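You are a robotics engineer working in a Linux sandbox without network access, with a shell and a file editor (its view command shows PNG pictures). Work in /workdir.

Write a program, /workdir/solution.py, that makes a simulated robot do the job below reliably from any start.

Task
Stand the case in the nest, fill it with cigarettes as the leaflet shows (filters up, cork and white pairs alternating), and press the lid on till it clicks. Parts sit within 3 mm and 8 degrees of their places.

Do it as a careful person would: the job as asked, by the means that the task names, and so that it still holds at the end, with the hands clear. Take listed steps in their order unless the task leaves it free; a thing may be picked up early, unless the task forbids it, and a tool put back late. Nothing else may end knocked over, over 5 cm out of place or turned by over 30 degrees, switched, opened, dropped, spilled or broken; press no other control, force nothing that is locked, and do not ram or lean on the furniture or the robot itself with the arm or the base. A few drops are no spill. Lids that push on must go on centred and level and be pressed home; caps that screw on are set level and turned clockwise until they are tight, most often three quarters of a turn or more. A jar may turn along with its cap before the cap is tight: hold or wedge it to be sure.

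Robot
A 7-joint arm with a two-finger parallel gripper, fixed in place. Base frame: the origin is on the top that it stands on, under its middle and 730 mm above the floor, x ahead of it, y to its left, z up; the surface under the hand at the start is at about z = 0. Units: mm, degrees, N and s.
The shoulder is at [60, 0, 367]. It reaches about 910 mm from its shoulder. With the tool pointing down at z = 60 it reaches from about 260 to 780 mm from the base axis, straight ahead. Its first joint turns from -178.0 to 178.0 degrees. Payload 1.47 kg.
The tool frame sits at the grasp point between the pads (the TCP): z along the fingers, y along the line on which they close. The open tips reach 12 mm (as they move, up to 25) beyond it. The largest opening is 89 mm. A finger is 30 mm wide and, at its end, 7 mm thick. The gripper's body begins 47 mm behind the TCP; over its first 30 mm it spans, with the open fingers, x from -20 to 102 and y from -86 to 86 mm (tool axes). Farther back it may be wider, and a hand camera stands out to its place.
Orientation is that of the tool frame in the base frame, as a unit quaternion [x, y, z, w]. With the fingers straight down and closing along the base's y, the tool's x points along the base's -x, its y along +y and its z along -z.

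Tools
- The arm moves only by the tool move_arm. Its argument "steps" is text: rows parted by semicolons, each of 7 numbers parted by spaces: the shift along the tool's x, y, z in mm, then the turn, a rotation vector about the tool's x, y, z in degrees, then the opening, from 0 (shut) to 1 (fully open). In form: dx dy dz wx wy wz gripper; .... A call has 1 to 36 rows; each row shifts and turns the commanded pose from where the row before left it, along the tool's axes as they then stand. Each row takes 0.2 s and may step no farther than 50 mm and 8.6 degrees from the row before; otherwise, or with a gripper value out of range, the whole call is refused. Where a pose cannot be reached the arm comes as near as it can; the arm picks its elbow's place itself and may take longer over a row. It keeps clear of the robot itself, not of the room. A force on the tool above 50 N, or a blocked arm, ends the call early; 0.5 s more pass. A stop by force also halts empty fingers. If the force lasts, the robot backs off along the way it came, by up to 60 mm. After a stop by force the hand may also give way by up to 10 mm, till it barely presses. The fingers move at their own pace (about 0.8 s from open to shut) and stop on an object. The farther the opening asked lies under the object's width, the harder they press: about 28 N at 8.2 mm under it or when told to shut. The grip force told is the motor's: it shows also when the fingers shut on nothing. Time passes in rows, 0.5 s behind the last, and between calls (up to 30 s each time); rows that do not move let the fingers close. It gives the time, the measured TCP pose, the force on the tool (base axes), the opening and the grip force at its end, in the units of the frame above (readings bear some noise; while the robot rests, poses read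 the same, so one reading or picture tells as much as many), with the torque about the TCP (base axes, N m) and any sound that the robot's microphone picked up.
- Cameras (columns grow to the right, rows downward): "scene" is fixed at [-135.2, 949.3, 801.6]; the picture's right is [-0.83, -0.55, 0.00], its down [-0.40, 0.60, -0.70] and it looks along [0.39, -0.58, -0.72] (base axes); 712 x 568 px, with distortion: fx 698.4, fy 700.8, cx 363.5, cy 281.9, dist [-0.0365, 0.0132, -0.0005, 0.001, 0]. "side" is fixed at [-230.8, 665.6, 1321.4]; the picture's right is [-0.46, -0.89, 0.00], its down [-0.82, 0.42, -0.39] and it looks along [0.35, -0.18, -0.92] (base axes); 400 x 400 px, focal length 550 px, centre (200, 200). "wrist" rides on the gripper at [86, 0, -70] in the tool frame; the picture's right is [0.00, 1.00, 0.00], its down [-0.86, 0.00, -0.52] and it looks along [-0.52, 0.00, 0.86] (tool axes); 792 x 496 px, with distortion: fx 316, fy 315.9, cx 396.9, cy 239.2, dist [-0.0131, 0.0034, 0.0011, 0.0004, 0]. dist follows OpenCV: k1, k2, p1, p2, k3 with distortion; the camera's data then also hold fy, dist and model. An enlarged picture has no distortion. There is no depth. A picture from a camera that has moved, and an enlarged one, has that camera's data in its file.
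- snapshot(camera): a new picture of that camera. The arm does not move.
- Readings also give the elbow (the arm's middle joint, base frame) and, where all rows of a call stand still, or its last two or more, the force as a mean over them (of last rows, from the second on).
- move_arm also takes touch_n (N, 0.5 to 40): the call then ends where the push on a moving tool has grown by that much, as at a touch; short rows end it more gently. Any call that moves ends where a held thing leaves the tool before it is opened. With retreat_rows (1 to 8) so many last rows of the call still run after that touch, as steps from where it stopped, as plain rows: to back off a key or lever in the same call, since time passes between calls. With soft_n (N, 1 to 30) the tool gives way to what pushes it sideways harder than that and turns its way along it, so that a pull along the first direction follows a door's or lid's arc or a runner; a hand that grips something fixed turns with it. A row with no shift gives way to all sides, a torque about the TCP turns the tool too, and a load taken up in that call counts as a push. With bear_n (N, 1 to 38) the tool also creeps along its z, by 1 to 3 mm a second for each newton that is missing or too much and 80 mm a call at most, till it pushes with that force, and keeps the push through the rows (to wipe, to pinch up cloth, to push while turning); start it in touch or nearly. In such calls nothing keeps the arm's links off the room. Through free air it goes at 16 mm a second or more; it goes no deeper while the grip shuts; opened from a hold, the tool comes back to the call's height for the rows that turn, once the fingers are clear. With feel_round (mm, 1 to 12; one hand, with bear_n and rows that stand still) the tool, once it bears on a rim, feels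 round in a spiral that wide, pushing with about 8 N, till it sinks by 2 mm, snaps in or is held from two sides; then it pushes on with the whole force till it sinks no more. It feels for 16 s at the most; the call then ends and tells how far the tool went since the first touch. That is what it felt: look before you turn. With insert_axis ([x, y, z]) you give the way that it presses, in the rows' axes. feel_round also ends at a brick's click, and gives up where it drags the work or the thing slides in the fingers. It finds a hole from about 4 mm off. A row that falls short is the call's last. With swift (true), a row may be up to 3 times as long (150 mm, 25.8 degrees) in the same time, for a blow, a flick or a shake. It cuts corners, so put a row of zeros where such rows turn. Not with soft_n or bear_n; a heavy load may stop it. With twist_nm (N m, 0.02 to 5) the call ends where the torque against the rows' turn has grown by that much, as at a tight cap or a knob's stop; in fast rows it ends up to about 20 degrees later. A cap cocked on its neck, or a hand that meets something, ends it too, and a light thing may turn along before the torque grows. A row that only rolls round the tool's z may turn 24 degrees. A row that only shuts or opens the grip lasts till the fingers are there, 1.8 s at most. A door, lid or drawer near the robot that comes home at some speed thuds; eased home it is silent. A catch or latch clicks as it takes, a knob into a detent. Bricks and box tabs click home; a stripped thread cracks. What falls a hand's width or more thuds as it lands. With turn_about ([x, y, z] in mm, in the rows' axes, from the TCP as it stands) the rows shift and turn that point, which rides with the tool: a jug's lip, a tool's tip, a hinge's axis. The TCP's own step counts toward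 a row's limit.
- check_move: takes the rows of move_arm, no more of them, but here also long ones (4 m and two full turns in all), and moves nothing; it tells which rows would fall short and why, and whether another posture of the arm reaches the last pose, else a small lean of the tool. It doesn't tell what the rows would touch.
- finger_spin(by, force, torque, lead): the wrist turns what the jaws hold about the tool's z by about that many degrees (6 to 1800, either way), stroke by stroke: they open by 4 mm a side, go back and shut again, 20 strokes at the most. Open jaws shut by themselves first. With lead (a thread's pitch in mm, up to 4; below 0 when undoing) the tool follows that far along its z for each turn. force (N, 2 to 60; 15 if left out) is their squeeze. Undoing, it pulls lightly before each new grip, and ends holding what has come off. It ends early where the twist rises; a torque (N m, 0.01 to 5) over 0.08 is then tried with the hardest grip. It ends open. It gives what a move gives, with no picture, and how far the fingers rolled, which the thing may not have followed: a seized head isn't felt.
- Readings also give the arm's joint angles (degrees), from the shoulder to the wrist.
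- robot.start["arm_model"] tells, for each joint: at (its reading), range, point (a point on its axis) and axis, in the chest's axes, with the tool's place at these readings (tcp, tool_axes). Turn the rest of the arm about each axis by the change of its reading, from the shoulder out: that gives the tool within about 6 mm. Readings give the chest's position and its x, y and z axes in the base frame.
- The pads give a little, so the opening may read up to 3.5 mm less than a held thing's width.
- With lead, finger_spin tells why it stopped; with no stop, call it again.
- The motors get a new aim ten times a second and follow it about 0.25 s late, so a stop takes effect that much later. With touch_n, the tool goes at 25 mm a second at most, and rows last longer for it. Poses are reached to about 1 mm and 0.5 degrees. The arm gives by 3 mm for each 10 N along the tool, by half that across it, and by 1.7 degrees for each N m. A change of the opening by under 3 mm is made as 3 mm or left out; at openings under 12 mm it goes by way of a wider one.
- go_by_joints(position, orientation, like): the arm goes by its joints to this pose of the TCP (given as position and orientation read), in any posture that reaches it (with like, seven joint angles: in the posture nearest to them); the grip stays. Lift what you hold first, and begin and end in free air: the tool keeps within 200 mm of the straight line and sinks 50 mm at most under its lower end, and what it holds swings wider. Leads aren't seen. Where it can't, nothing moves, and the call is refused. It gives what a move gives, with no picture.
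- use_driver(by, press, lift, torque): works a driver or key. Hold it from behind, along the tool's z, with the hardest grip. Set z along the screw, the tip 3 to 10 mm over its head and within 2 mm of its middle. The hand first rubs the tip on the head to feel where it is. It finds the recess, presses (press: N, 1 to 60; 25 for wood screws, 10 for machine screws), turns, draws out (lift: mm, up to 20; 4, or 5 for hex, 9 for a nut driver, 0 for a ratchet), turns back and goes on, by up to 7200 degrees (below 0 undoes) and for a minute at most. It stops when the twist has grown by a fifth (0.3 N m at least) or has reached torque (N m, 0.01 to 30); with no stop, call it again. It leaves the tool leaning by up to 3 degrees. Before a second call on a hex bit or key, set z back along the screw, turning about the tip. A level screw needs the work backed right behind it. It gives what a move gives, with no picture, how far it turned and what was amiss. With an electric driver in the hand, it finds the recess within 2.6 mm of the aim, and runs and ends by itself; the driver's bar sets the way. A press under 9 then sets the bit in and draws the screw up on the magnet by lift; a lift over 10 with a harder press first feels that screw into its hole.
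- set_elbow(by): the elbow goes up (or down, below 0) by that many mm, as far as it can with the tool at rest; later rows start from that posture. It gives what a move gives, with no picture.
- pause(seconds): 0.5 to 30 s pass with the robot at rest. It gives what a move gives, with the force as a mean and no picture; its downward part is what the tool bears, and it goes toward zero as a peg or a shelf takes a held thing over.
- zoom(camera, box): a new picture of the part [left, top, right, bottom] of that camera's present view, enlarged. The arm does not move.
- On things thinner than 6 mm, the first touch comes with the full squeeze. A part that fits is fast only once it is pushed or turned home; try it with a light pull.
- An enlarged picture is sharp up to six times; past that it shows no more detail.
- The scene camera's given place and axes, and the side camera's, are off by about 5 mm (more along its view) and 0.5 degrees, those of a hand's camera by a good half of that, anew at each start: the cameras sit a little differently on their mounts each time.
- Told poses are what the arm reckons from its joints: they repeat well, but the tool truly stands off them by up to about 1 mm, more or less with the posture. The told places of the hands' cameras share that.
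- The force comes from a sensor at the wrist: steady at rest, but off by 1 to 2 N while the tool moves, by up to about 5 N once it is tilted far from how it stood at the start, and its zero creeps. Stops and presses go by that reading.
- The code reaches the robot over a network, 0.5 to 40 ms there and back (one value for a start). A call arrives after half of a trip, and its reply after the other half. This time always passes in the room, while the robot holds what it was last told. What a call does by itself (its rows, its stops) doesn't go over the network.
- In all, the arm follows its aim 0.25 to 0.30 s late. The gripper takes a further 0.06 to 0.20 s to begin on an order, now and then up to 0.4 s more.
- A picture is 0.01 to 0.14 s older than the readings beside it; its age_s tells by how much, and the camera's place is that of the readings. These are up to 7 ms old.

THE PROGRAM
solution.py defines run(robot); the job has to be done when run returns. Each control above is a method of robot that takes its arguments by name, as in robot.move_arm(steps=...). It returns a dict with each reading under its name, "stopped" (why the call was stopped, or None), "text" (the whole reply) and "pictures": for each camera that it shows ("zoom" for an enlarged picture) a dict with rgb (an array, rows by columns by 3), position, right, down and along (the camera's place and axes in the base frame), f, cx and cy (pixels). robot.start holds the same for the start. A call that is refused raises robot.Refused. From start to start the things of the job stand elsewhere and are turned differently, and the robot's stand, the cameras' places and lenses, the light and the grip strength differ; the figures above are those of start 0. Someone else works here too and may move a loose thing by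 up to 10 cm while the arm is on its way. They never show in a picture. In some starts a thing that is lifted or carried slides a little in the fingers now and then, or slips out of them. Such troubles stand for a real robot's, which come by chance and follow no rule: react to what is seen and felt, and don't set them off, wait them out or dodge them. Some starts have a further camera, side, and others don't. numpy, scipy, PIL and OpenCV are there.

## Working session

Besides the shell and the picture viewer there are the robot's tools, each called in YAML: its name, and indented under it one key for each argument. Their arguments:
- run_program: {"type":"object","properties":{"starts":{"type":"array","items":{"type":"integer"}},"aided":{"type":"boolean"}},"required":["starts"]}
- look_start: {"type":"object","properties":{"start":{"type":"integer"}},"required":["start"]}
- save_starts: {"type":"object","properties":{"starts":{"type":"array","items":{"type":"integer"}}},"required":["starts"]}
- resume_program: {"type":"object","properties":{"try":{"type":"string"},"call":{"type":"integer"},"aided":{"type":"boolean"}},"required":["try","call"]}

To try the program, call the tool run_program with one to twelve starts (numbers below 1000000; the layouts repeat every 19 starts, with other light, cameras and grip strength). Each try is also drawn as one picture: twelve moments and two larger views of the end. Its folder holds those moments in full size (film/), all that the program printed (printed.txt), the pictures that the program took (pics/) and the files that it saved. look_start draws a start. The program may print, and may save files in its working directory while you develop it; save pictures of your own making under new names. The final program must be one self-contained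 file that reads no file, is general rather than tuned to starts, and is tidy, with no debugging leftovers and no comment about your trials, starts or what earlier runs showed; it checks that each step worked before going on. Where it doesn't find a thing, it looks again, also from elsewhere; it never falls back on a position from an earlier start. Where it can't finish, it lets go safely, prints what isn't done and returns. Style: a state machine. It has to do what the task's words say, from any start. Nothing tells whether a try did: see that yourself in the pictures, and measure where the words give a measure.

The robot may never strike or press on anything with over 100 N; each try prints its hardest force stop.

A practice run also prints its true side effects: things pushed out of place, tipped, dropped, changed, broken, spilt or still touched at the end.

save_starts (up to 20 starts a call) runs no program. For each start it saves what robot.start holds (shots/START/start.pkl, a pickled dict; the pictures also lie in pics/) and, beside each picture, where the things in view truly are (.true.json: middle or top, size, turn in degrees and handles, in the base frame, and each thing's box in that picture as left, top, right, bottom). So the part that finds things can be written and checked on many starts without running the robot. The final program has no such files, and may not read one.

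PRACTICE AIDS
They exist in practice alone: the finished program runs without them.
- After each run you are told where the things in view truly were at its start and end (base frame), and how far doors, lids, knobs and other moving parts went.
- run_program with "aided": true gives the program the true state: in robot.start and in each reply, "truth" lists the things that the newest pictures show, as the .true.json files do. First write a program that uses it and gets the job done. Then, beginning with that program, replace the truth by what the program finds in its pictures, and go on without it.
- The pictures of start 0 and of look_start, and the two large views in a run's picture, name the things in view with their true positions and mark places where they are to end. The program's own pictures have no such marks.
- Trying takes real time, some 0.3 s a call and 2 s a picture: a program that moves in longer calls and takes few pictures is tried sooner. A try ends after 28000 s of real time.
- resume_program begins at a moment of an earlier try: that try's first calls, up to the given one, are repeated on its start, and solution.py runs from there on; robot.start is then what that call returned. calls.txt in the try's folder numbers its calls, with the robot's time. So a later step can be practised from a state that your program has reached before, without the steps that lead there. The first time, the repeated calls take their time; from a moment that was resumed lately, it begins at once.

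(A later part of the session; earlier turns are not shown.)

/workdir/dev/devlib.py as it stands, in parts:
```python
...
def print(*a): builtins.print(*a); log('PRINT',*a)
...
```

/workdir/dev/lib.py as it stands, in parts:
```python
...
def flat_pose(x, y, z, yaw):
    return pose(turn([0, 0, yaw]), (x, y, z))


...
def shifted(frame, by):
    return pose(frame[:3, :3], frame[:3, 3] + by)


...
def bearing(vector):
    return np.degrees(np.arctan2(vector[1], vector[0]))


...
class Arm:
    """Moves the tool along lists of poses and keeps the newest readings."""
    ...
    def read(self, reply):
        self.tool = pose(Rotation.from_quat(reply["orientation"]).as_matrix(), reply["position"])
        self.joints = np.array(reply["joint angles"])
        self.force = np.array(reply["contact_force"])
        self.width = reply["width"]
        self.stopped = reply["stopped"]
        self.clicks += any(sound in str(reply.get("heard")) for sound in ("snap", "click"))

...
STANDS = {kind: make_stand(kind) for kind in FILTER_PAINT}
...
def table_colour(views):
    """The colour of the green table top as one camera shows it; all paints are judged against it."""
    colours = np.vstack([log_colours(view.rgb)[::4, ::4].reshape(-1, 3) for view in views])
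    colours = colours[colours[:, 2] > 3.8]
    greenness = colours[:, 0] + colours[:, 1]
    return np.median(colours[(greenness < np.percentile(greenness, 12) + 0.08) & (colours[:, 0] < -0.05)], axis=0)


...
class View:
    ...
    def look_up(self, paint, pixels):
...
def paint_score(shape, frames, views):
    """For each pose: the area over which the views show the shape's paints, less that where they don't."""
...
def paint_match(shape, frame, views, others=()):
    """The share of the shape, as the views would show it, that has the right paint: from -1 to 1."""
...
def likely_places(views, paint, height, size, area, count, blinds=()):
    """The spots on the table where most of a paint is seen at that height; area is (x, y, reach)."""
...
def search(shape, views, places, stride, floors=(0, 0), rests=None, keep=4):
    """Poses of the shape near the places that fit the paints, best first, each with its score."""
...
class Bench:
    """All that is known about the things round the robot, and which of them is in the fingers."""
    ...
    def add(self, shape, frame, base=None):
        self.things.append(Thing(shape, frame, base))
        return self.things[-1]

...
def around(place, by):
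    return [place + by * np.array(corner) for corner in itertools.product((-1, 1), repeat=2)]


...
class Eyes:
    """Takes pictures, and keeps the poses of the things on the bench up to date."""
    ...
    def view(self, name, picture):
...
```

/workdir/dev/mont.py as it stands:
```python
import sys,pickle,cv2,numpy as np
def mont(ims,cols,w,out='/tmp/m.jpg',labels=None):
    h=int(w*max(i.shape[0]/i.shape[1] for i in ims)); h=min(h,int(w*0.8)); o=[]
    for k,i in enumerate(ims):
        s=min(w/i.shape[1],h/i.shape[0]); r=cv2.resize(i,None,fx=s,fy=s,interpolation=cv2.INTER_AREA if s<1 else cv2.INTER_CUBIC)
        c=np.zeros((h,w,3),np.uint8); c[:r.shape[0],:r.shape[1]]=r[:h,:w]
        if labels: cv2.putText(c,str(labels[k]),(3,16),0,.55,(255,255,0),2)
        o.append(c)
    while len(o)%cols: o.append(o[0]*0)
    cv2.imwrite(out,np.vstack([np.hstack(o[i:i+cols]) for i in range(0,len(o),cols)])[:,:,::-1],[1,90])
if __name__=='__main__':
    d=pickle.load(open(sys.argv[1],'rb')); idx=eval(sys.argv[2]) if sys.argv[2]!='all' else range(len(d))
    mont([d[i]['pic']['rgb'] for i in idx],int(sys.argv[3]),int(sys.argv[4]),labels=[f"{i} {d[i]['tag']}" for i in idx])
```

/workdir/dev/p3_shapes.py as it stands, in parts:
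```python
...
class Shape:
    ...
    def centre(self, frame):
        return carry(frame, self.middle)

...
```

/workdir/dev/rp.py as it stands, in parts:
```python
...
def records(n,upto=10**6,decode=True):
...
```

View /tmp/m.jpg

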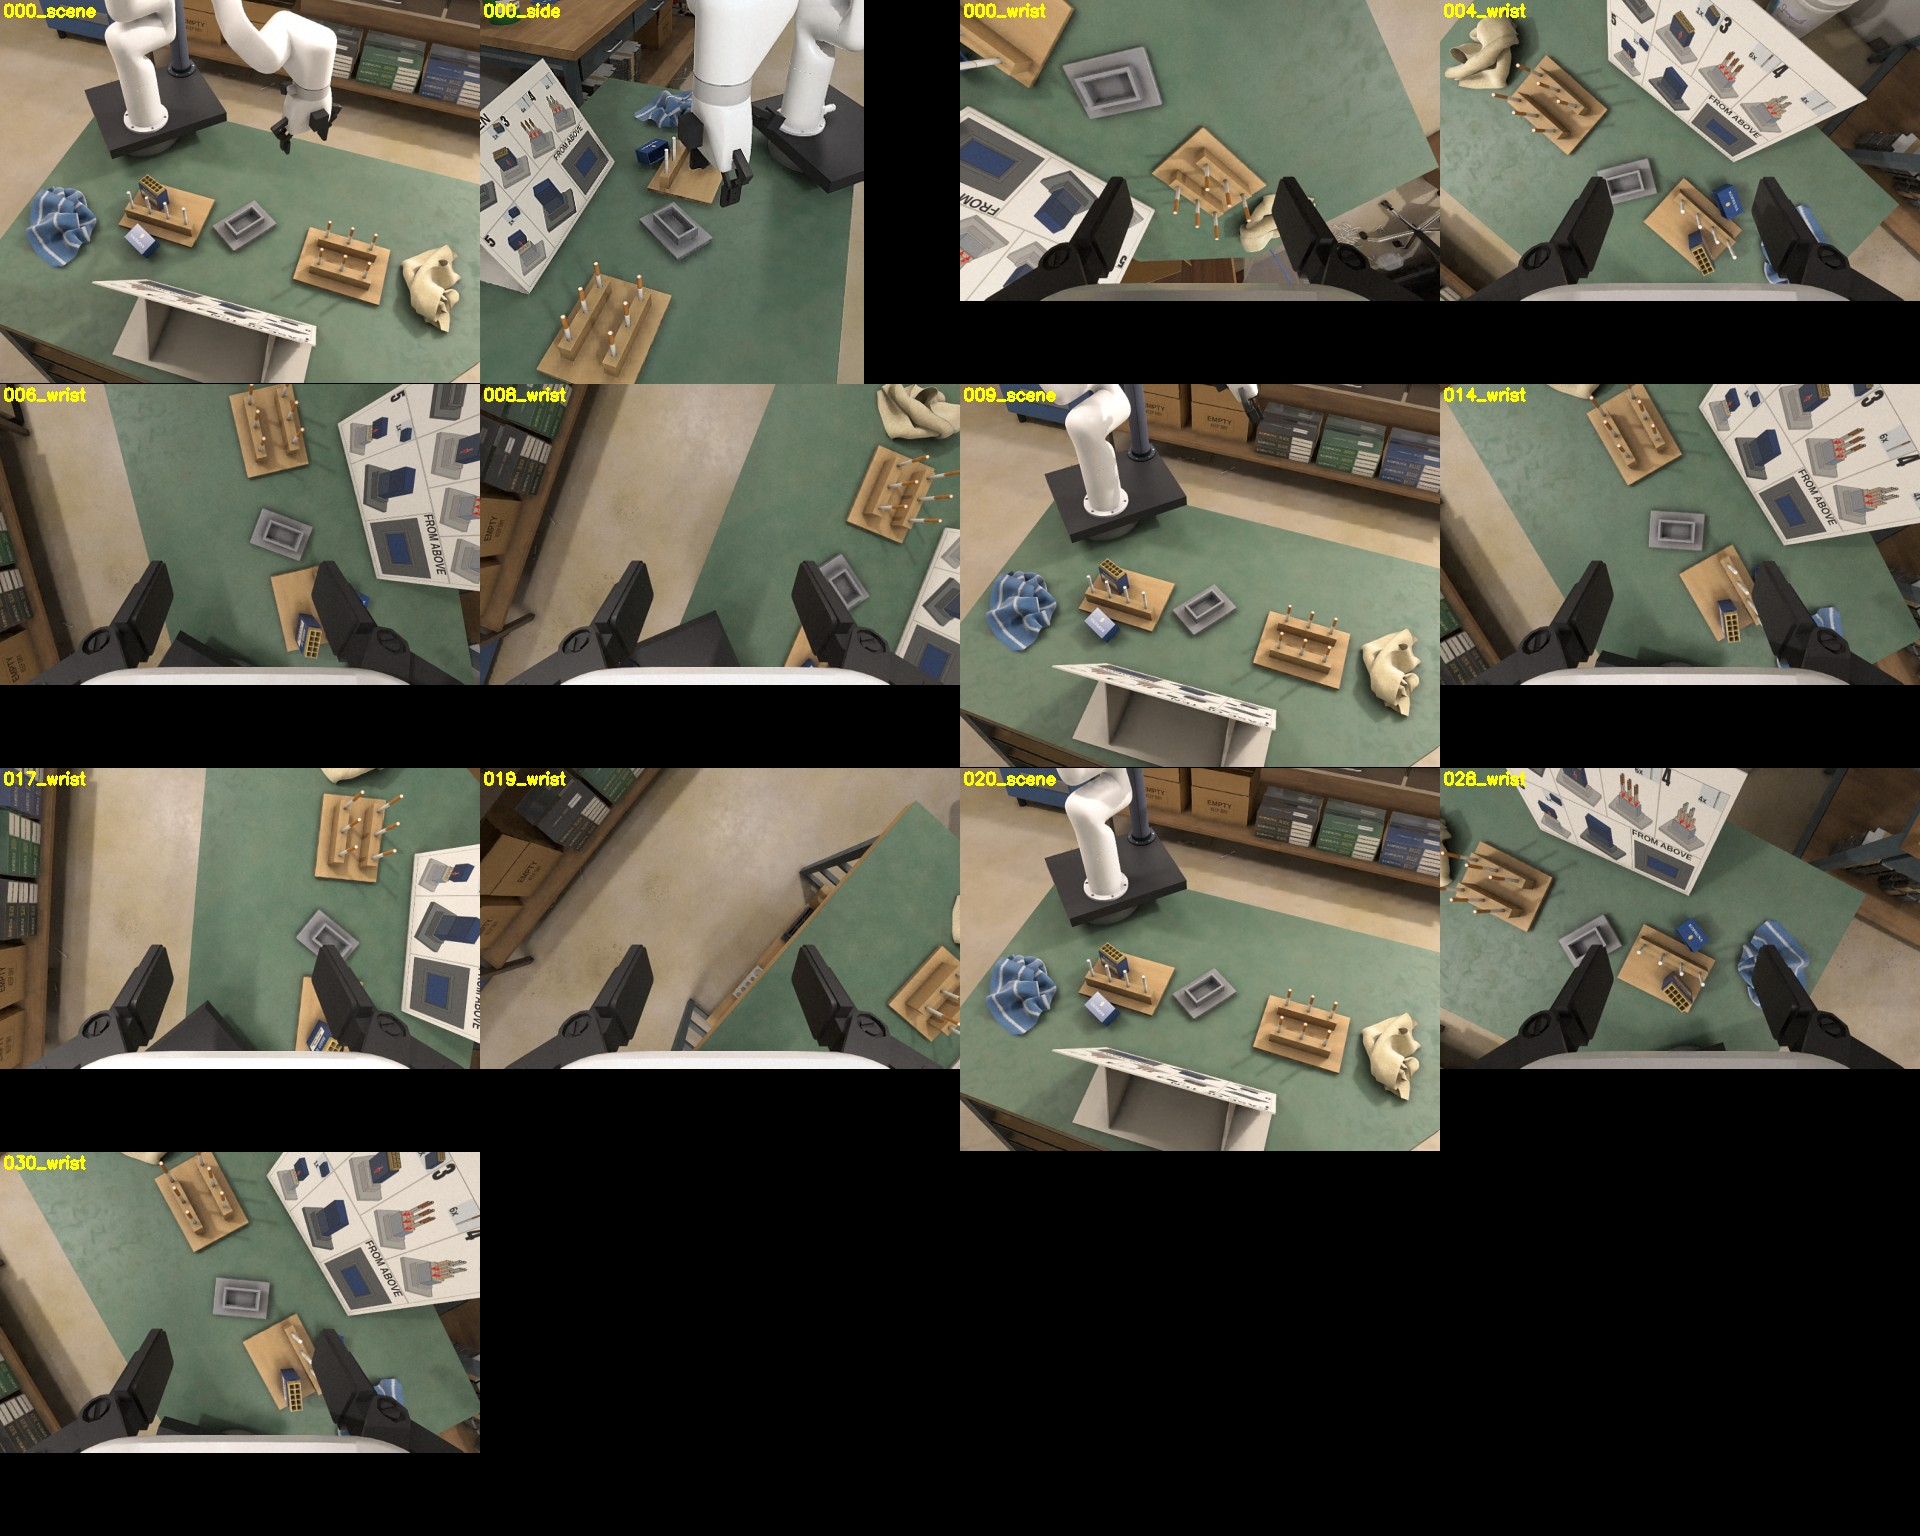

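```bash
cd /workdir/dev && cat rp.py; cat t_survey.py; cat p7_eyes.py
```

```text
"""replay a recorded try offline: python rp.py RUN [upto]"""
import sys,glob,pickle,cv2,numpy as np
def folder(n): return sorted(glob.glob(f'/workdir/runs/{n}*'))[-1]
def records(n,upto=10**6,decode=True):
    R=[]
    with open(folder(n)+'/rec.pkl','rb') as f:
        while len(R)<=upto:
            try: r=pickle.load(f)
            except EOFError: break
            R+=r if isinstance(r,list) else [r]
    for _,_,r in R:
        if decode:
            for p in r['pictures'].values(): p['rgb']=cv2.imdecode(p['rgb'],1)
    return R
class End(BaseException): pass
class Fake:
    Refused=RuntimeError
    def __init__(s,R,upto): s.R=R; s.k=0; s.start=R[0][2]; s.upto=upto
    def __getattr__(s,n):
        def f(**k):
            if s.k+1>=min(len(s.R),s.upto+1): raise End
            s.k+=1
            if s.R[s.k][0]!=n: print('DIVERGED at',s.k,n,s.R[s.k][0]); raise End
            if 'refused' in s.R[s.k][2]: raise s.Refused(s.R[s.k][2]['refused'])
            return s.R[s.k][2]
        return f
def replay(n,upto=10**6):
    import devlib
    devlib.CTX['replay']=1; devlib.REC.clear(); devlib.LOG.clear()
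    try: devlib.run(Fake(records(n,upto),upto))
    except End: pass
    return devlib.CTX['job']
if __name__=='__main__':
    from mont import mont
    R=records(sys.argv[1]); idx=eval(sys.argv[2]); idx=[i for i in idx if i<len(R) and R[i][2]['pictures']]
    mont([list(R[i][2]['pictures'].values())[0]['rgb'] for i in idx],int(sys.argv[3]),int(sys.argv[4]),labels=idx)
from t_util import *
import time,sys,pickle
for s in (eval(sys.argv[1]) if len(sys.argv)>1 else range(19)):
    V,t=views(s); vs=V['survey']+V['scene']; t0=time.time(); area=(250,150,800); out=f'{s:2d}'; F={}
    for v in vs: v.hide(ROBOT_STAND)
    def rep(name,sh,found,tn,sym):
        global out
        T=t[tn]; D=[np.linalg.norm((sh.centre(fr)-T['centre'])[:3 if name in('case','lid') else 2]) for fr in found]; k=int(np.argmin(D)); fr=F[name]=found[k]
        e=(bearing(fr[:3,0])-T['yaw']+sym/2)%sym-sym/2
        out+=f" |{name} {'#%d'%k if k else ''} {D[k]:.0f} {e:.0f} "+(f"t{tilt(fr)-T['tilt']:.0f} " if name in('case','lid') else '')+'m'+'/'.join(f"{paint_match(sh,f,vs):.2f}" for f in found[:3])
    st=find_stands(vs,area)
    if not st: print(s,'no stands'); continue
    rep('cork',STANDS['cork'],[st['cork']],'cork tip stand',180); rep('white',STANDS['white'],[st['white']],'white tip stand',360)
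    mid=(F['cork'][:2,3]+F['white'][:2,3])/2
    rep('leaf',LEAFLET,[find_leaflet(vs,(*mid,450))],'case leaflet',360)
    area=(*mid,550); bl=[b.grown(12) for b in LEAFLET.solids(F['leaf'])]
    rep('nest',NEST,suggest(NEST,vs,area,bl),'packing nest',180)
    bl+=NEST.solids(F['nest'])
    rep('case',CASE,suggest(CASE,vs,area,bl),'cigarette case',180)
    for v in vs: v.hide(CASE.solids(F['case']))
    rep('lid',LID,suggest(LID,vs,area,bl),'case lid',180)
    print(out,f'{time.time()-t0:.0f}s',flush=True)
    pickle.dump(F,open(f'/tmp/survey{s}.pkl','wb'))


# ---------------------------------------------------------------- looking


class Eyes:
    """Takes pictures, and keeps the poses of the things on the bench up to date."""

    def __init__(self, robot, arm, bench, planner):
        self.robot, self.arm, self.bench, self.planner = robot, arm, bench, planner
        self.cameras = {"wrist": Camera(), "scene": Camera()}
        self.lenses = {name: View(robot.start["pictures"][name], camera) for name, camera in self.cameras.items()}
        self.mount = inverse(arm.tool) @ self.lenses["wrist"].told

    def view(self, name, picture):
        arm = self.arm
        hand = hand_boxes(arm.width) if name == "scene" else finger_boxes(arm.width) + HAND_BODY[:1]
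        blinds = [box.at(arm.tool) for box in hand]
        if name == "scene":
            links = arm.kinematics.links(arm.joints)
            blinds += [Box(ball[:3] - 0.8 * ball[3], ball[:3] + 0.8 * ball[3]) for ball in links]
        return View(picture, self.cameras[name], blinds)

    def past_load(self, view):
        """The view with what the fingers hold blanked out."""
        return view.without([box.grown(1.5) for thing in self.bench.pack(self.bench.held) for box in thing.solids()])

    def wide(self, name="wrist"):
        return self.past_load(self.view(name, self.robot.snapshot(camera=name)["pictures"][name]))

    def close(self, points, margin, name="wrist"):
        """An enlarged view of the points, with margin mm round them."""
        lens = self.lenses[name]
        eye = self.arm.tool @ self.mount @ lens.camera.offset if name == "wrist" else lens.frame
        pixels = lens.project(points, eye)
        border = margin * lens.focal / np.linalg.norm(points.mean(0) - eye[:3, 3])
        size = lens.size * np.clip(((np.ptp(pixels, axis=0) + 2 * border) / lens.size).max(), 1 / 6, 1)
        corner = np.clip((pixels.min(0) + pixels.max(0) - size) / 2, 0, lens.size - size)
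        reply = self.robot.zoom(camera=name, box=[int(value) for value in (*corner, *(corner + size))])
        return self.view(name, reply["pictures"]["zoom"])

    def visit(self, target, distance, count, turns=(-50, 50, 0, -100, 100), pitch=0):
        """Stop at up to count places from which the hand's camera sees the target."""
        held = self.bench.held
        if held:
            distance += carry(held.local, held.shape.corners)[:, 2].max()
        if self.arm.joints[6] < 0:
            turns = [-angle for angle in turns]
        if self.planner.whim:
            turns = turns + self.planner.random.uniform(-40, 40) * np.ones(len(turns))
        stops = 0
        for _ in range(2):
            for tools in self.planner.viewpoints(target, distance, turns, pitch):
                if stops < count and self.planner.go(tools, spare=22):
                    stops += 1
                    yield
            if stops:
                return
            self.planner.go_home()

    def scan(self, target):
        """Wide views of the table round the target."""
        return [self.wide() for _ in self.visit(np.r_[target[:2], 30], 290, 2, (-45, 45, 0, -90, 90))]

    def study(self, thing, margin):
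        """Enlarged views of the place where the thing is thought to be."""
        corners = np.vstack([other.corners for other in self.bench.pack(thing)])
        stops = self.visit(thing.centre, max(150, corners[:, 2].max() + 100) - thing.centre[2], 2)
        return [self.past_load(self.close(corners, margin)) for _ in stops]

    def survey(self, azimuth):
        """Wide views of the whole work place, from which the cameras' colours are learnt too."""
        views = []
        for angle in (-35, 0, 35):
            self.planner.go_home(azimuth + angle)
            views.append(self.wide())
        self.cameras["wrist"].table = table_colour(views)
        views.append(self.wide("scene"))
        self.cameras["scene"].table = table_colour(views[-1:])
        return views

    def calibrate(self):
        """Measure the nest from all sides, and with it how the hand's camera really sits."""
        nest, camera = self.bench.nest, self.cameras["wrist"]
        stops = itertools.chain(self.visit(nest.centre, 125, 3, (-110, 0, 110, -60, 60)),
                                self.visit(nest.centre, 110, 2, (-60, 60, 0, -120, 120), pitch=22))
        views = [self.close(nest.corners, 14) for _ in stops]
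        if len(views) < 3:
            raise Setback("the nest cannot be seen from enough sides")
        frame, share = fit_camera(NEST, nest.centre[:2], views)
        if share < 0.65 or match(NEST, frame, views) < 0.5:
            camera.offset = np.eye(4)
            raise Setback("the nest is not where it was seen")
        nest.frame = frame
        self.calibrate_scene()

    def calibrate_scene(self):
        """Shift the scene camera so that it sees the nest where the hand's camera does."""
        nest, camera = self.bench.nest, self.cameras["scene"]
        view = self.close(nest.corners, 35, "scene")
        seen = search(NEST, [view], [nest.centre[:2]], 9, keep=1)[0][0]
        camera.offset = inverse(view.told) @ shifted(view.frame, nest.centre - NEST.centre(seen))
        fit_edges(NEST, nest.frame, [view], FIXED, 5, camera=camera)
        camera.doubt = (1, 1, 1, 0.03, 0.03, 0.1)

    def measure_stand(self, stand):
        shape, views, others = stand.shape, self.scan(stand.centre), self.bench.obstacles(stand)
        if not views:
            return None
        frame, share = fit = identify_stand(shape, stand.frame, views, others)
        good = share > 0.4 and merit(shape, fit, views, others) > 1.55
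        return shape.nearest_twin(frame, stand.frame) if good else None

    def measure_block(self, thing):
        """The pose of the nest, the case or the lid. The last two look alike, so a poor fit is tried for the other."""
        bench, shape, views = self.bench, thing.shape, self.study(thing, 28)
        if not views:
            return None
        double = {CASE: bench.lid, LID: bench.case}.get(shape)
        others = bench.obstacles(thing, *[double] * bool(double and not double.sure))
        admits = functools.partial(bench.admits, thing)
        frame, share = fit = identify(shape, thing.frame, views, others, admits, bench.seats_near(thing))
        worth = merit(shape, fit, views, others)
        if double and not double.sure and share < 0.75:
            rival = identify(double.shape, frame, views, others, functools.partial(bench.admits, double))
            if merit(double.shape, rival, views, others) > max(1.9, worth):
                bench.settle(double, rival[0])
                return None
        return shape.nearest_twin(frame, thing.frame) if share > 0.72 or (share > 0.55 and worth > 1.65) else None

    def measure_cigarette(self, thing):
        """The pose of a cigarette that stands in a hole near by, or lies or leans there."""
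        bench, shape, views = self.bench, thing.shape, self.study(thing, 45)
        if not views:
            return None
        others, taken = bench.obstacles(thing), [box for other in bench.rivals(thing) for box in other.solids()]
        seats = sorted(bench.seats_near(thing), key=lambda seat: -match(shape, seat, views, others))
        masked = [view.without([box.grown(2) for box in taken]) for view in views]
        guesses = [thing.frame, *seats[:2], search_stick(shape, masked, thing.centre, 12)[0]]
        fits = [identify_stick(shape, guess, views, others) for guess in guesses]
        worth = functools.partial(open_merit, shape, views=views, others=others)
        fits = [fit for fit in fits if fit[1] > 0.62 and worth(fit) > 1.75 and bench.admits(thing, fit[0])]
        return max(fits, key=worth)[0] if fits else None

    def examine(self, thing, guess):
        """Look closely at the place of the guess, and once more if the thing shows far from it; True if it is there."""
        before, thing.frame = thing.frame, guess
        measure = self.measure_block
        if isinstance(thing.shape, Cigarette) or thing in self.bench.stands:
            measure = self.measure_stand if thing in self.bench.stands else self.measure_cigarette
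        frame = measure(thing)
        if frame is not None and np.linalg.norm(thing.shape.centre(frame) - thing.centre) > 30:
            thing.frame = frame
            frame = measure(thing)
        if frame is None:
            thing.frame = before
        else:
            self.bench.settle(thing, frame)
        return frame is not None

    def locate(self, thing):
        """Find the thing: where it was last seen, else where its base has gone, else near by, else anywhere."""
        bench, thing.sure = self.bench, False
        racked = thing.base in bench.stands
        if not racked and self.examine(thing, thing.frame):
            return
        if thing.base:
            before = thing.frame
            self.locate(thing.base)
            if (racked or gap(before, thing.frame)[0] > 5) and self.examine(thing, thing.frame):
                return
        near, middle = thing.centre, bench.nest.centre
        everywhere = [stand.centre for stand in bench.stands] + [middle]
        for targets, area in (([near], (*near[:2], 220)), (everywhere, (*middle[:2], 600))):
            views = [view for target in targets for view in self.scan(target)] + [self.wide("scene")]
            for guess in bench.suggestions(thing, views, area)[:3]:
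                if self.examine(thing, thing.shape.nearest_twin(guess, thing.frame)):
                    return
        raise Setback(f"the {thing.shape.name} is not to be found")

    def update(self, *things):
        """Locate those of the things that are in doubt."""
        for thing in things:
            if not thing.sure:
                self.locate(thing)

    def recognise(self, thing, view, doubt, hunt, least=20):
        """Refine the pose of a thing that should be in the view.

        False if it is not there, None if fewer than least points of its outline can show."""
        views, others = [self.past_load(view)], self.bench.obstacles(thing)
        if len(visible_outline(thing.shape, thing.frame, views[0], others, False, 0)[0]) < least:
            return None
        frame, share = fit = refine(thing.shape, thing.frame, views, doubt, hunt, others)
        thing.sure = share > 0.45 and open_merit(thing.shape, fit, views, others) > 1.3
        if thing.sure:
            thing.frame = frame
        return thing.sure

    def confirm(self, thing, points, doubt, hunt):
        """Look closely at the points, and refine the pose of the thing; a setback if it is not there."""
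        if not self.recognise(thing, self.close(points, 8 + 2 * hunt), doubt, hunt):
            thing.sure = False
            raise Setback(f"the {thing.shape.name} is not where it was seen")

    def inspect(self):
        """Look at the case from two sides, and doubt each cigarette whose filter's end is missed over its cell."""
        bench, views = self.bench, self.study(self.bench.case, 12)
        bench.anchor(bench.case)
        bench.case.sure = any(self.recognise(bench.case, view, IN_PLACE, 2.5) for view in views)
        if not bench.case.sure:
            raise Setback("the case is not where it was seen")
        for thing in bench.filling().values():
            others = bench.obstacles(thing)
            swayed = [shifted(thing.frame, shift) for shift in itertools.product((-2, 0, 2), (-2, 0, 2), (0,))]
            thing.sure = any(min(filter_end(frame, [view], others) for view in views) >= 0 for frame in swayed)

    def align_scene(self, target, view):
        """Shift the scene camera so that it sees the target where that is. Gives the share of good edges."""
        camera, before = view.camera, view.camera.offset
        others = self.bench.obstacles(target)
        share = fit_edges(target.shape, target.frame, [self.past_load(view)], FIXED, 2.5, others, camera=camera)[1]
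        if share <= 0.55:
            camera.offset = before
        return share

    def compare(self, target):
        """Measure where the target under the held thing is, if there is one, and how that thing sits in the fingers.

        False if it cannot be made out."""
        thing, others = self.bench.held, self.bench.obstacles()
        points = np.vstack([thing.corners] + ([target.solids()[-1].corners()] if target else []))
        views = [self.close(points, 8)]
        if target:
            self.bench.anchor(target)
            seen = self.recognise(target, views[0], IN_PLACE, 2.5, least=60)
            scene = self.close(points, 10, "scene")
            share = self.align_scene(target, scene)
            views += [scene] * bool(share > 0.55)
            target.sure = seen or share > (0.42 if seen is None else 0.55)
            if not target.sure:
                raise Setback(f"the {target.shape.name} is not where it was seen")
        shape = thing.shape.pinched(thing.local[1, :3], self.arm.width)
        for doubt, least in ((IN_THE_FINGERS, 0.45), (FREE, 0.6)):
            frame, share = refine(shape, thing.frame, views, doubt, 5, others, backed(self.arm.tool, -15), WOBBLE / 2)
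            if share > least:
                thing.frame = frame
                return True
        return False
```

```bash
cd /workdir/dev && cat > t_fs.py <<'E'
"""find_stands on the recorded first surveys"""
import sys,glob,os,time
from lib import *
import rp
def survey_views(run):
    R=rp.records(run,14)
    class Rb: start=R[0][2]; Refused=RuntimeError
    arm=Arm(Rb); b=Bench(); e=Eyes(Rb,arm,b,None); V=[]
    for n,k,r in R[1:]:
        if 'refused' in r: continue
        if 'position' in r: arm.note(r) if hasattr(arm,'note') else arm.read(r)
        if n=='snapshot':
            V.append(e.view(k['camera'],r['pictures'][k['camera']]))
            if k['camera']=='scene': break
    e.cameras['wrist'].table=table_colour(V[:-1]); e.cameras['scene'].table=table_colour(V[-1:])
    scene=e.lenses['scene'].frame
    w=scene[:3,3]-scene[:3,2]*scene[2,3]/scene[2,2]
    T={}
    for n,k,r in R:
        t=r.get('truth')
        if t:
            for x in (t['things'] if isinstance(t,dict) else t): T[x['name']]=x
    return V,w,T
if __name__=='__main__':
    V,w,T=survey_views(sys.argv[1]); print(w,[T[n]['centre'] for n in T if 'stand' in n])
    for p in likely_places(V,'wood',15,150,(*w[:2],800),10):
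        print(p.round(),[(round(s),round(paint_match(sh,f,V),2)) for sh in STANDS.values() for f,s in search(sh,V,around(p,20),14,keep=2)[:1]])
E
grep -n "def " p2_arm.py | head -40
```

```text
14:def finger_reach(opening):
19:def finger_boxes(opening):
26:def hand_boxes(opening):
30:def skin_balls(boxes, spacing, radius):
36:def carry_balls(frame, balls):
41:def hand_balls(opening):
48:    def __init__(self, start):
56:    def forward(self, joints):
66:    def solve(self, goal, joints, rounds=8):
78:    def plain_posture(self, goal):
84:    def links(self, joints):
91:    def swing(self, start, goal):
93:        def polar(frame):
99:        def part_way(s):
113:    def __init__(self, robot):
122:    def frame(self):
126:    def read(self, reply):
134:    def rows(self, poses):
142:    def follow(self, poses, **options):
164:    def check_hold(self, wait):
172:    def move(self, goal, step=25.0, **options):
176:    def slide(self, by, step=25.0, **options):
179:    def open_to(self, opening):
183:    def grip(self, width, squeeze):
189:    def rest(self, seconds=0.5):
192:    def untwist(self, goal, like):
```

```bash
cd /workdir/dev && python t_fs.py 032_start30117; cat p2_arm.py | sed -n 108,199p
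```

```text
[353.61694602 183.79463713   0.        ] [[665.0, 290.0, 23.0], [329.0, -46.0, 23.0]]
[664. 284.] [(34597, np.float64(0.69)), (30394, np.float64(0.65))]
[-281.  559.] [(8566, np.float64(0.45)), (8439, np.float64(0.47))]
[ 629. -616.] [(2432, np.float64(0.41)), (2597, np.float64(0.42))]
[354. -31.] [(12711, np.float64(0.35)), (13662, np.float64(0.42))]
[-176.  979.] [(2487, np.float64(0.2)), (3044, np.float64(0.3))]
[-256.  869.] [(2612, np.float64(0.37)), (3147, np.float64(0.43))]
[-446.  384.] [(5191, np.float64(0.33)), (5184, np.float64(0.33))]
[-386.  549.] [(8528, np.float64(0.46)), (8095, np.float64(0.45))]
[-181.  594.] [(8316, np.float64(0.46)), (8049, np.float64(0.44))]
[ 359. -616.] [(953, np.float64(0.4)), (1121, np.float64(0.42))]


class Arm:
    """Moves the tool along lists of poses and keeps the newest readings."""

    def __init__(self, robot):
        self.robot = robot
        self.kinematics = Kinematics(robot.start)
        self.clicks = 0
        self.holding = False
        self.read(robot.start)
        self.aim, self.opening = self.tool, min(self.width, FULL_OPENING)

    @property
    def frame(self):
        """The pose on which a held thing rides."""
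        return self.tool

    def read(self, reply):
        self.tool = pose(Rotation.from_quat(reply["orientation"]).as_matrix(), reply["position"])
        self.joints = np.array(reply["joint angles"])
        self.force = np.array(reply["contact_force"])
        self.width = reply["width"]
        self.stopped = reply["stopped"]
        self.clicks += any(sound in str(reply.get("heard")) for sound in ("snap", "click"))

    def rows(self, poses):
        rows = []
        for before, after in zip([self.aim] + poses, poses):
            step = inverse(before) @ after
            numbers = [*step[:3, 3], *turn_vector(step[:3, :3]), min(1, self.opening / FULL_OPENING)]
            rows.append(" ".join(f"{number:.4f}" for number in numbers))
        return "; ".join(rows)

    def follow(self, poses, **options):
        """Go through the poses; False where the robot stopped early.

        The rows count from the commanded pose, which is not told. aim estimates it: a reading in free air
        scatters round it, and after a stop it lies where the tool got."""
        while poses:
            poses = line(self.aim, poses[0], 48, 8.4) + poses[1:]
            part, poses = poses[:36], poses[36:]
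            self.read(self.robot.move_arm(steps=self.rows(part), **options))
            distance, angle = gap(self.tool, part[-1])
            stopped = self.stopped or distance > 15 or angle > 4
            free = np.linalg.norm(self.force) < 5
            if stopped or (free and (distance > 2.5 or angle > 1)):
                self.aim = self.tool
            else:
                self.aim = between(part[-1], self.tool, 0.3 * free)
            if self.holding:
                self.check_hold(stopped)
            if stopped:
                return False
        return True

    def check_hold(self, wait):
        """Raise Dropped if the fingers have closed on nothing; wait gives them the time to do so."""
        if wait:
            self.rest()
        if self.width < self.opening + 1.3:
            self.holding = False
            raise Dropped("the thing slipped out of the fingers")

    def move(self, goal, step=25.0, **options):
        """Take the tool straight to the goal; False where it was stopped."""
        return self.follow(line(self.aim, goal, step), **options)

    def slide(self, by, step=25.0, **options):
        return self.move(shifted(self.aim, by), step, **options)

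    def open_to(self, opening):
        self.holding, self.opening = False, opening
        self.follow([self.aim])

    def grip(self, width, squeeze):
        """Shut the fingers on a thing of that width; False where they found something else."""
        self.open_to(width - squeeze)
        self.holding = self.opening + squeeze / 2 < self.width < width + squeeze * 0.6
        return self.holding

    def rest(self, seconds=0.5):
        self.read(self.robot.pause(seconds=seconds))

    def untwist(self, goal, like):
        """Go by the joints to a pose in free air, and end in the posture like."""
        with contextlib.suppress(self.robot.Refused):
            self.read(self.robot.go_by_joints(position=goal[:3, 3].tolist(), like=like.tolist(),
                                              orientation=Rotation.from_matrix(goal[:3, :3]).as_quat().tolist()))
            self.aim = self.tool
```

```bash
cd /workdir/dev && cat > t_fs2.py <<'E'
from t_fs import *
from mont import mont
V,w,T=survey_views(sys.argv[1])
t=T['white tip stand']; sh=STANDS['white']
f=search(sh,V,around(np.array([354,-31.]),20),14,keep=2)[0][0]
print(sh.centre(f),bearing(f[:3,0]),t['centre'],t['yaw'],[round(paint_match(sh,f,[v]),2) for v in V],[v.camera.table for v in V[-2:]])
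for yaw in (0,180):
    g=flat_pose(*t['centre'][:2],0,t['yaw']+yaw); g=shifted(g,(np.array(t['centre'])-sh.centre(g))*(1,1,0))
    print([round(paint_match(sh,g,[v]),2) for v in V],paint_score(sh,[g],V))
ims=[]
for v in V:
    v.look_up('wood',np.zeros((1,2)))
    ims+=[v.rgb,np.dstack([np.uint8(np.clip(v.paints[p].astype(int)+80,0,160)*1.5) for p in('wood','table','cork')])]
mont(ims,4,480)
E
python t_fs2.py 032_start30117; grep -n "class Stand" -A32 p3_shapes.py
```

```text
[331.84435949 -46.40597279  23.        ] -134.7528588734254 [329.0, -46.0, 23.0] -135.0 [np.float64(0.62), np.float64(0.56), np.float64(0.14), np.float64(0.18)] [array([-0.14635038, -0.19433975,  4.749218  ], dtype=float32), array([-0.10940504, -0.19818258,  4.9122243 ], dtype=float32)]
[np.float64(0.62), np.float64(0.55), np.float64(0.09), np.float64(0.18)] [13386.00460815]
[np.float64(0.5), np.float64(0.46), np.float64(0.02), np.float64(0.15)] [11742.46548843]
```

View /tmp/m.jpg

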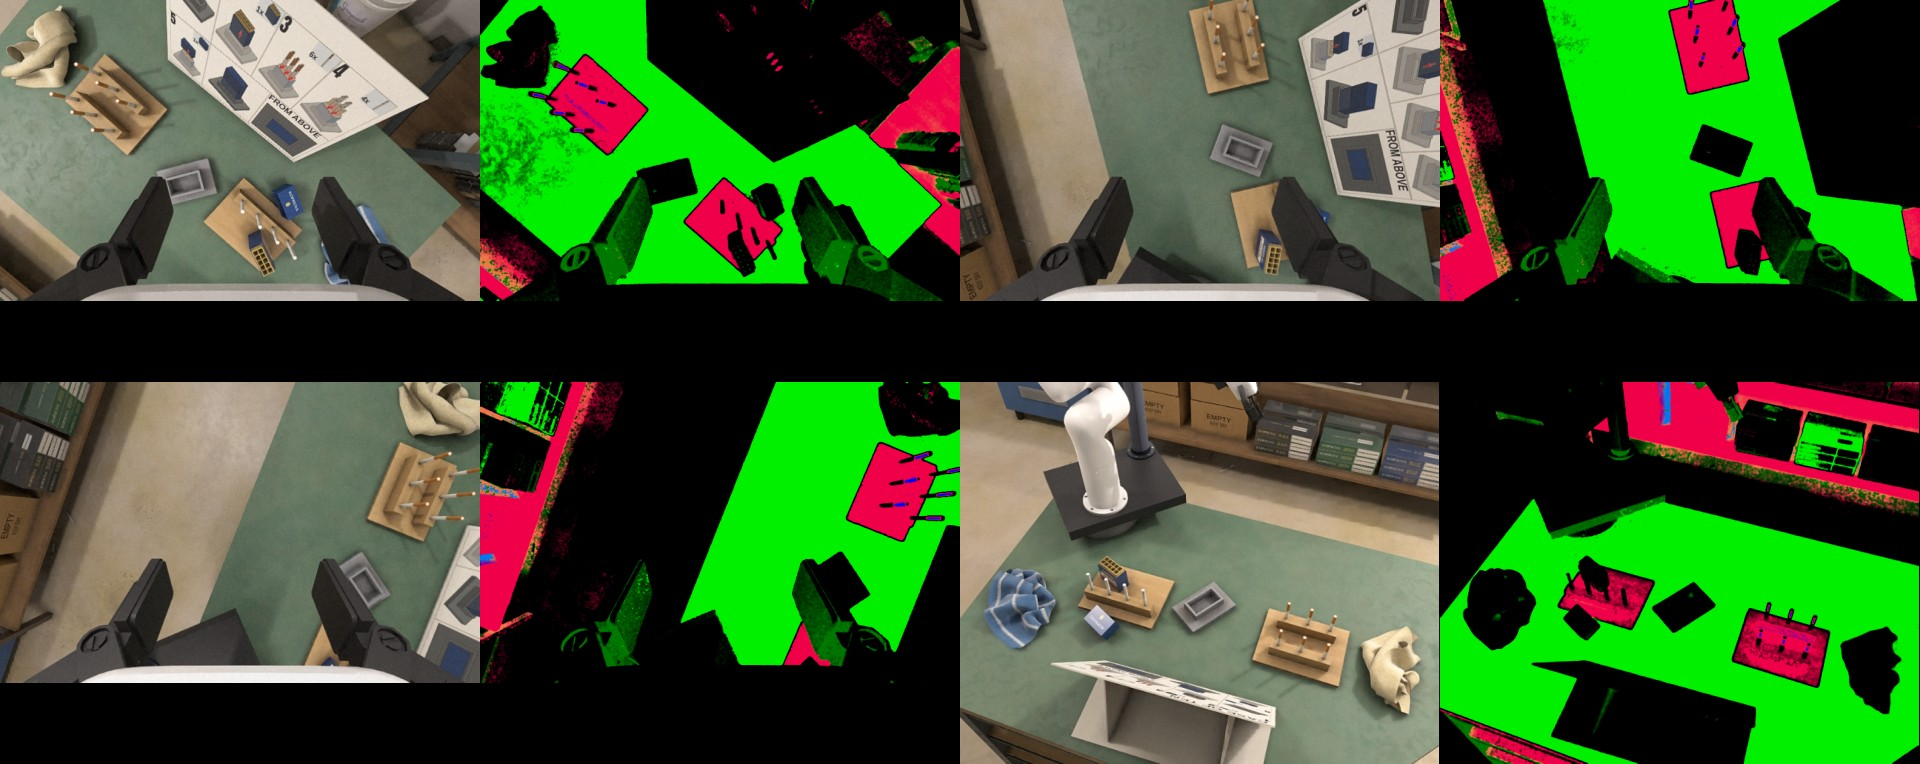

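```bash
cd /workdir/dev && ls ../runs/*/rec.pkl | wc -l; du -sh ../runs; df -h /workdir | tail -1; sed -n '/^def stand/,/^STANDS/p;/^class Rack/,/^STANDS/p' p3_shapes.py | head -60; grep -n "wood" p3_shapes.py; cat par.sh
```

```text
110
16G	../runs
/dev/vda        252G   17G   65G  21% /
228:    solids, edges = [(block(210, 160, 0, BOARD_TOP), "wood")], rectangle(210, 160, BOARD_TOP)
230:        solids.append((block(places[-1] * 2 + 40, 24, BOARD_TOP, RACK_TOP, (0, row)), "wood"))
234:    stand.kind, stand.twins, stand.telltale = kind, Shape.twins[:len(rows)], ("wood", 15, 150)
export OMP_NUM_THREADS=1 OPENBLAS_NUM_THREADS=1; (python $1 "range(0,10)" > /tmp/s1.txt 2>&1 & python $1 "range(10,19)" > /tmp/s2.txt 2>&1; wait); cat /tmp/s1.txt /tmp/s2.txt
```

```bash
cd /workdir/dev && sed -n 1,110p p3_shapes.py; sed -n 222,264p p3_shapes.py
```

```text
# ---------------------------------------------------------------- the things

CIGARETTE_LENGTH, CIGARETTE_WIDTH, FILTER_LENGTH = 100.0, 8.0, 30.0
CELL_PITCH, CELL_MOUTH = 12.6, 11.3
CASE_WIDTH, CASE_DEPTH, CASE_SHOULDER, CASE_HEIGHT, CASE_FLOOR = 72.5, 34.8, 60.0, 72.0, 4.0
LID_HEIGHT = 48.0
NEST_FLOOR, NEST_HEIGHT = 14.0, 36.0
BOARD_TOP, RACK_TOP = 11.0, 46.0
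HALF_TURN = flat_pose(0, 0, 0, 180)
CASE_SEAT = flat_pose(0, 0, NEST_FLOOR, 0)
LID_SEAT = flat_pose(0, 0, CASE_SHOULDER, 0)
# The leaflet's pattern, by column and row, in the order of its steps.
CELLS = {(column, row): "white" if column % 2 else "cork" for column in (-2, 0, 2, -1, 1) for row in (-1, 1)}


def rectangle(x, y, z, at=(0, 0)):
    corners = [(at[0] + i * x / 2, at[1] + j * y / 2, z) for i, j in ((-1, -1), (1, -1), (1, 1), (-1, 1))]
    return list(zip(corners, corners[1:] + corners[:1]))


def posts(x, y, z_low, z_high):
    return [((i * x / 2, j * y / 2, z_low), (i * x / 2, j * y / 2, z_high)) for i in (-1, 1) for j in (-1, 1)]


class Grasp:
    """A way to hold a thing, from the tool's axes and the middle of the finger tips in the thing's frame.

    tool is where the hand goes, held is where it is once the fingers have shut. With a skew the two differ:
    the hand comes in aslant, and the pads tip the thing as they shut."""

    def __init__(self, axes, tips, width, worth, play=16, skew=0):
        self.held = pose(axes, tips - axes[:, 2] * finger_reach(width))
        pads = pose(place=(0, 0, finger_reach(width) - 9))
        self.tool = self.held @ pads @ pose(turn([skew, 0, 0])) @ inverse(pads) if skew else self.held
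        self.width, self.opening, self.worth, self.skew = width, min(width + play, FULL_OPENING), worth, skew


def points_along(edges):
    """Rows of a point and a direction, spread along straight edges."""
    rows = []
    for a, b in np.array(edges, float):
        length = np.linalg.norm(b - a)
        rows += [np.r_[a + (b - a) / length * along, (b - a) / length]
                 for along in np.linspace(1.8, length - 1.8, max(2, int(length / 2.5)))]
    return np.array(rows).reshape(-1, 6)


class Shape:
    """What a thing looks like: solid blocks, painted patches and sharp edges, all in its own frame."""

    rests = [np.eye(4)]
    twins = [np.eye(4), HALF_TURN]
    floors = (0, 0)
    telltale = None

    def __init__(self, name, solids, spacing, edges=(), mark=None):
        self.name = name
        self.boxes = [box for box, _ in solids]
        self.corners = np.vstack([box.corners() for box in self.boxes])
        self.middle = (self.corners.min(0) + self.corners.max(0)) / 2
        self.radius = np.linalg.norm(self.corners - self.middle, axis=1).max()
        self.upended = pose(turn([180, 0, 0]), 2 * self.middle * (0, 1, 1))
        self.patches = {}
        for box, paint in solids:
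            for points, normal, area in box.faces(spacing):
                bare = np.min([other.distance(points + normal * 0.5) for other in self.boxes], axis=0) > 0
                for point in points[bare]:
                    self.add_patch(point, normal * area, mark(point, normal, paint) if mark else paint)
        self.sharp_edges = self.all_edges = points_along(edges)

    def add_patch(self, point, facing, paint):
        """A spot of paint; facing is its normal times its weight."""
        if paint:
            self.patches.setdefault(paint, []).append(np.r_[point, facing])

    def add_apron(self, x, y, spacing, paint):
        """Expect that paint on the table along a rectangle round the thing."""
        for a, b in np.array(rectangle(x, y, 0)):
            for point in np.linspace(a, b, int(np.linalg.norm(b - a) / spacing), endpoint=False):
                self.add_patch(point, UP * spacing ** 2, paint)

    def solids(self, frame):
        return [box.at(frame) for box in self.boxes]

    def outline(self, eye, rough):
        """Points on the edges, and the edges' directions there; rounded edges serve for a rough fit only."""
        return np.hsplit(self.all_edges if rough else self.sharp_edges, 2)

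    def pinched(self, across, opening):
        """The shape as it looks between fingers that have shut to that opening, along the direction across."""
        axis, scale, shape = np.abs(across).argmax(), np.ones(6), copy.copy(self)
        scale[axis] = np.clip(opening / np.ptp(self.corners[:, axis]), 0.94, 1)
        middle = np.r_[self.middle, 0, 0, 0]
        shape.sharp_edges = shape.all_edges = (self.sharp_edges - middle) * scale + middle
        shape.boxes = [Box(*(np.array([box.low, box.high]) - self.middle) * scale[:3] + self.middle)
                       for box in self.boxes]
        return shape

    def centre(self, frame):
        return carry(frame, self.middle)

    def nearest_twin(self, frame, other):
        """Of the poses that look the same as frame, the one that is turned least from the other."""
        return min((frame @ twin for twin in self.twins), key=lambda twin: gap(twin, other)[1])

    def resting(self, rest, x, y, yaw, floor=0.0):
        """The pose in which it lies on the floor in the way of rest, with its middle over x, y."""
        frame = flat_pose(0, 0, 0, yaw) @ rest
        return shifted(frame, np.r_[[x, y] - self.centre(frame)[:2], floor - carry(frame, self.corners)[:, 2].min()])

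    nest.add_apron(175, 131, 12, "table")
    return nest


def make_stand(kind):
    rows, places = {"cork": ((-40, 40), (-55, 0, 55)), "white": ((40,), (-75, -25, 25, 75))}[kind]
    solids, edges = [(block(210, 160, 0, BOARD_TOP), "wood")], rectangle(210, 160, BOARD_TOP)
    for row in rows:
        solids.append((block(places[-1] * 2 + 40, 24, BOARD_TOP, RACK_TOP, (0, row)), "wood"))
        edges += rectangle(places[-1] * 2 + 40, 24, RACK_TOP, (0, row))
    stand = Shape(kind + " stand", solids, 14, edges)
    stand.add_apron(245, 195, 16, "table")
    stand.kind, stand.twins, stand.telltale = kind, Shape.twins[:len(rows)], ("wood", 15, 150)
    stand.slots = [flat_pose(x, y, BOARD_TOP, 0) for y in rows for x in places]
    for slot, z, angle in itertools.product(stand.slots, range(44, 100, 8), (0, 90, 180, 270)):
        paint = FILTER_PAINT[kind] if z > CIGARETTE_LENGTH - FILTER_LENGTH else "paper"
        stand.add_patch(carry(slot, UP * z), level(angle) * 250, paint + " stick")
    return stand


def make_leaflet():
    """Its frame is at the middle of the lower edge, with y towards the back."""
    sheet = pose(turn([-27.3, 0, 0]))
    solids = [(Box((-210, 0, 0), (210, 5, 298), sheet), None), (Box((-210, 0, 0), (210, 190, 5)), None)]
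    leaflet = Shape("leaflet", solids, 200)
    for x, z in itertools.product(np.arange(-222, 223, 12), np.arange(-18, 320, 12)):
        edge = min(210 - abs(x), z, 298 - z)
        if z > 0 and abs(edge) < 19:
            leaflet.add_patch(carry(sheet, (x, 0, z)), -sheet[:3, 1] * 144, "paper" if edge > 0 else "not paper")
        elif z < 0:
            leaflet.add_patch((x, z, 0), UP * 144, "table")
        elif x % 36 == 6 and z % 36 == 6:
            leaflet.add_patch(carry(sheet, (x, 0, z)), -sheet[:3, 1] * 400, "paper")
    return leaflet


FILTER_PAINT = {"cork": "cork", "white": "paper"}
CASE, LID, NEST, LEAFLET = make_case(), make_lid(), make_nest(), make_leaflet()
LID_MOUTH = Shape("mouth", [(LID.boxes[0], None)], 50, rectangle(66.7, 29, 0))
STANDS = {kind: make_stand(kind) for kind in FILTER_PAINT}
CIGARETTES = {kind: Cigarette(kind) for kind in FILTER_PAINT}
```

```bash
cd /workdir/dev && cat > t_fs3.py <<'E'
from t_fs import *
import pickle
runs=sorted(os.path.basename(os.path.dirname(p)) for p in glob.glob('/workdir/runs/*/rec.pkl'))
seen=set(); out=[]
for run in runs[::-1]:
    s=run.split('start')[1]
    if s in seen or run<'012': continue
    seen.add(s); out.append(run)
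part=int(sys.argv[1])
for run in out[part::2]:
    try: V,w,T=survey_views(run)
    except Exception as e: print(run,'ERR',e); continue
    if len(V)!=4 or 'white tip stand' not in T or 'cork tip stand' not in T: print(run,'skip',len(V)); continue
    places=likely_places(V,'wood',15,150,(*w[:2],800),6)
    line=run; false=[]
    for k,p in enumerate(places):
        near=[n for n in('cork','white') if np.linalg.norm(p-T[n+' tip stand']['centre'][:2])<100]
        if near:
            sh=STANDS[near[0]]; f,s=search(sh,V,around(p,20),14,keep=2)[0]
            line+=f' {near[0]} #{k} s{s/1000:.0f} m{paint_match(sh,f,V):.2f} e{np.linalg.norm(sh.centre(f)-T[near[0]+" tip stand"]["centre"]):.0f}'
        elif len(false)<2:
            sh=STANDS['white']; f,s=search(sh,V,around(p,20),14,keep=1)[0]; false.append(f'#{k} s{s/1000:.0f} m{paint_match(sh,f,V):.2f}')
    print(line,'| false',*false,flush=True)
E
export OMP_NUM_THREADS=1 OPENBLAS_NUM_THREADS=1; (python t_fs3.py 0 > /tmp/s1.txt 2>&1 & python t_fs3.py 1 > /tmp/s2.txt 2>&1; wait); cat /tmp/s1.txt /tmp/s2.txt | sed 's/_start/_/' | grep -v skip | awk '{m=$10; sub("m","",m); print m, $0}' | sort -n | cut -d' ' -f2- | head -30; cat /tmp/s?.txt | wc -l
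```

```text
032_30117 cork #0 s35 m0.69 e1 white #3 s14 m0.42 e3 | false #1 s8 m0.47 #2 s3 m0.42
028_115 cork #0 s34 m0.72 e4 white #1 s17 m0.44 e5 cork #5 s34 m0.73 e4 | false #2 s6 m0.45 #3 s3 m0.47
031_26001 cork #0 s36 m0.78 e3 white #1 s18 m0.48 e4 | false #2 s4 m0.30 #3 s4 m0.31
023_66 cork #0 s29 m0.71 e4 white #1 s19 m0.50 e6 | false #2 s4 m0.46 #3 s-2 m-0.09
031_20103 cork #0 s30 m0.71 e1 white #1 s20 m0.50 e1 cork #3 s30 m0.71 e2 white #5 s20 m0.50 e1 | false #2 s1 m0.07 #4 s4 m0.48
032_36789 cork #0 s29 m0.68 e7 white #1 s20 m0.50 e5 cork #3 s28 m0.67 e8 | false #2 s4 m0.64 #4 s24 m0.60
023_64 cork #0 s36 m0.77 e8 white #1 s20 m0.51 e5 cork #2 s36 m0.77 e7 | false #3 s4 m0.40 #4 s3 m0.32
026_102 cork #0 s30 m0.70 e15 white #1 s21 m0.51 e4 cork #5 s30 m0.71 e15 | false #2 s5 m0.43 #3 s4 m0.27
015_7 cork #0 s30 m0.76 e4 white #1 s22 m0.52 e3 cork #2 s30 m0.76 e4 white #5 s21 m0.51 e2 | false #3 s0 m0.01 #4 s27 m0.72
020_40 cork #0 s32 m0.71 e3 white #1 s20 m0.52 e4 | false #2 s2 m0.08 #3 s4 m0.62
027_104 cork #0 s33 m0.80 e1 white #1 s19 m0.52 e3 cork #5 s24 m0.61 e16 | false #2 s1 m0.12 #3 s6 m0.40
021_47 cork #0 s30 m0.74 e4 white #1 s20 m0.53 e3 | false #2 s4 m0.38 #3 s2 m0.18
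028_114 cork #0 s29 m0.75 e6 white #1 s21 m0.53 e7 cork #3 s30 m0.75 e6 white #5 s21 m0.53 e7 | false #2 s5 m0.40 #4 s3 m0.62
031_21111 cork #0 s33 m0.76 e3 white #1 s21 m0.53 e3 | false #2 s5 m0.50 #3 s2 m0.06
022_57 cork #0 s30 m0.77 e1 white #1 s21 m0.54 e1 cork #3 s30 m0.77 e1 white #5 s21 m0.54 e1 | false #2 s4 m0.37 #4 s5 m0.38
022_60 cork #0 s29 m0.69 e2 white #1 s23 m0.54 e4 cork #5 s29 m0.69 e1 | false #2 s9 m0.48 #3 s9 m0.59
016_20 cork #0 s26 m0.68 e3 white #1 s21 m0.55 e5 | false #2 s4 m0.42 #3 s3 m0.42
027_97 cork #0 s34 m0.81 e4 white #1 s21 m0.55 e3 cork #3 s34 m0.80 e3 white #5 s21 m0.55 e3 | false #2 s6 m0.40 #4 s18 m0.41
021_52 cork #0 s35 m0.79 e1 white #1 s22 m0.56 e4 cork #4 s34 m0.78 e1 | false #2 s6 m0.44 #3 s4 m0.28
022_58 cork #0 s35 m0.77 e1 white #1 s22 m0.56 e2 cork #2 s35 m0.77 e1 | false #3 s4 m0.54 #4 s1 m0.06
022_61 cork #0 s26 m0.67 e8 white #1 s21 m0.56 e4 cork #2 s26 m0.67 e7 white #3 s21 m0.56 e4 | false #4 s4 m0.44 #5 s1 m0.20
028_109 cork #0 s32 m0.78 e2 white #1 s22 m0.56 e2 | false #2 s7 m0.46 #3 s3 m0.19
021_49 cork #0 s33 m0.80 e6 white #2 s22 m0.57 e3 | false #1 s9 m0.52 #3 s4 m0.63
026_96 cork #0 s33 m0.80 e4 white #1 s23 m0.57 e5 cork #2 s33 m0.81 e4 | false #3 s3 m0.42 #4 s4 m0.45
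030_4750 cork #0 s33 m0.75 e6 white #2 s22 m0.57 e2 | false #1 s7 m0.46 #3 s6 m0.38
020_41 cork #0 s31 m0.75 e6 white #1 s25 m0.58 e2 cork #5 s31 m0.75 e6 | false #2 s8 m0.49 #3 s8 m0.42
020_45 cork #0 s32 m0.80 e5 white #1 s24 m0.58 e3 cork #3 s32 m0.79 e4 | false #2 s1 m0.07 #4 s3 m0.42
026_98 cork #0 s31 m0.76 e3 white #1 s25 m0.58 e4 cork #5 s31 m0.77 e3 | false #2 s7 m0.45 #3 s7 m0.41
028_116 cork #0 s36 m0.81 e1 white #1 s22 m0.58 e2 cork #5 s28 m0.67 e15 | false #2 s4 m0.46 #3 s4 m0.46
031_25007 cork #0 s29 m0.71 e0 white #1 s24 m0.58 e2 | false #2 s6 m0.42 #3 s3 m0.49
104
```

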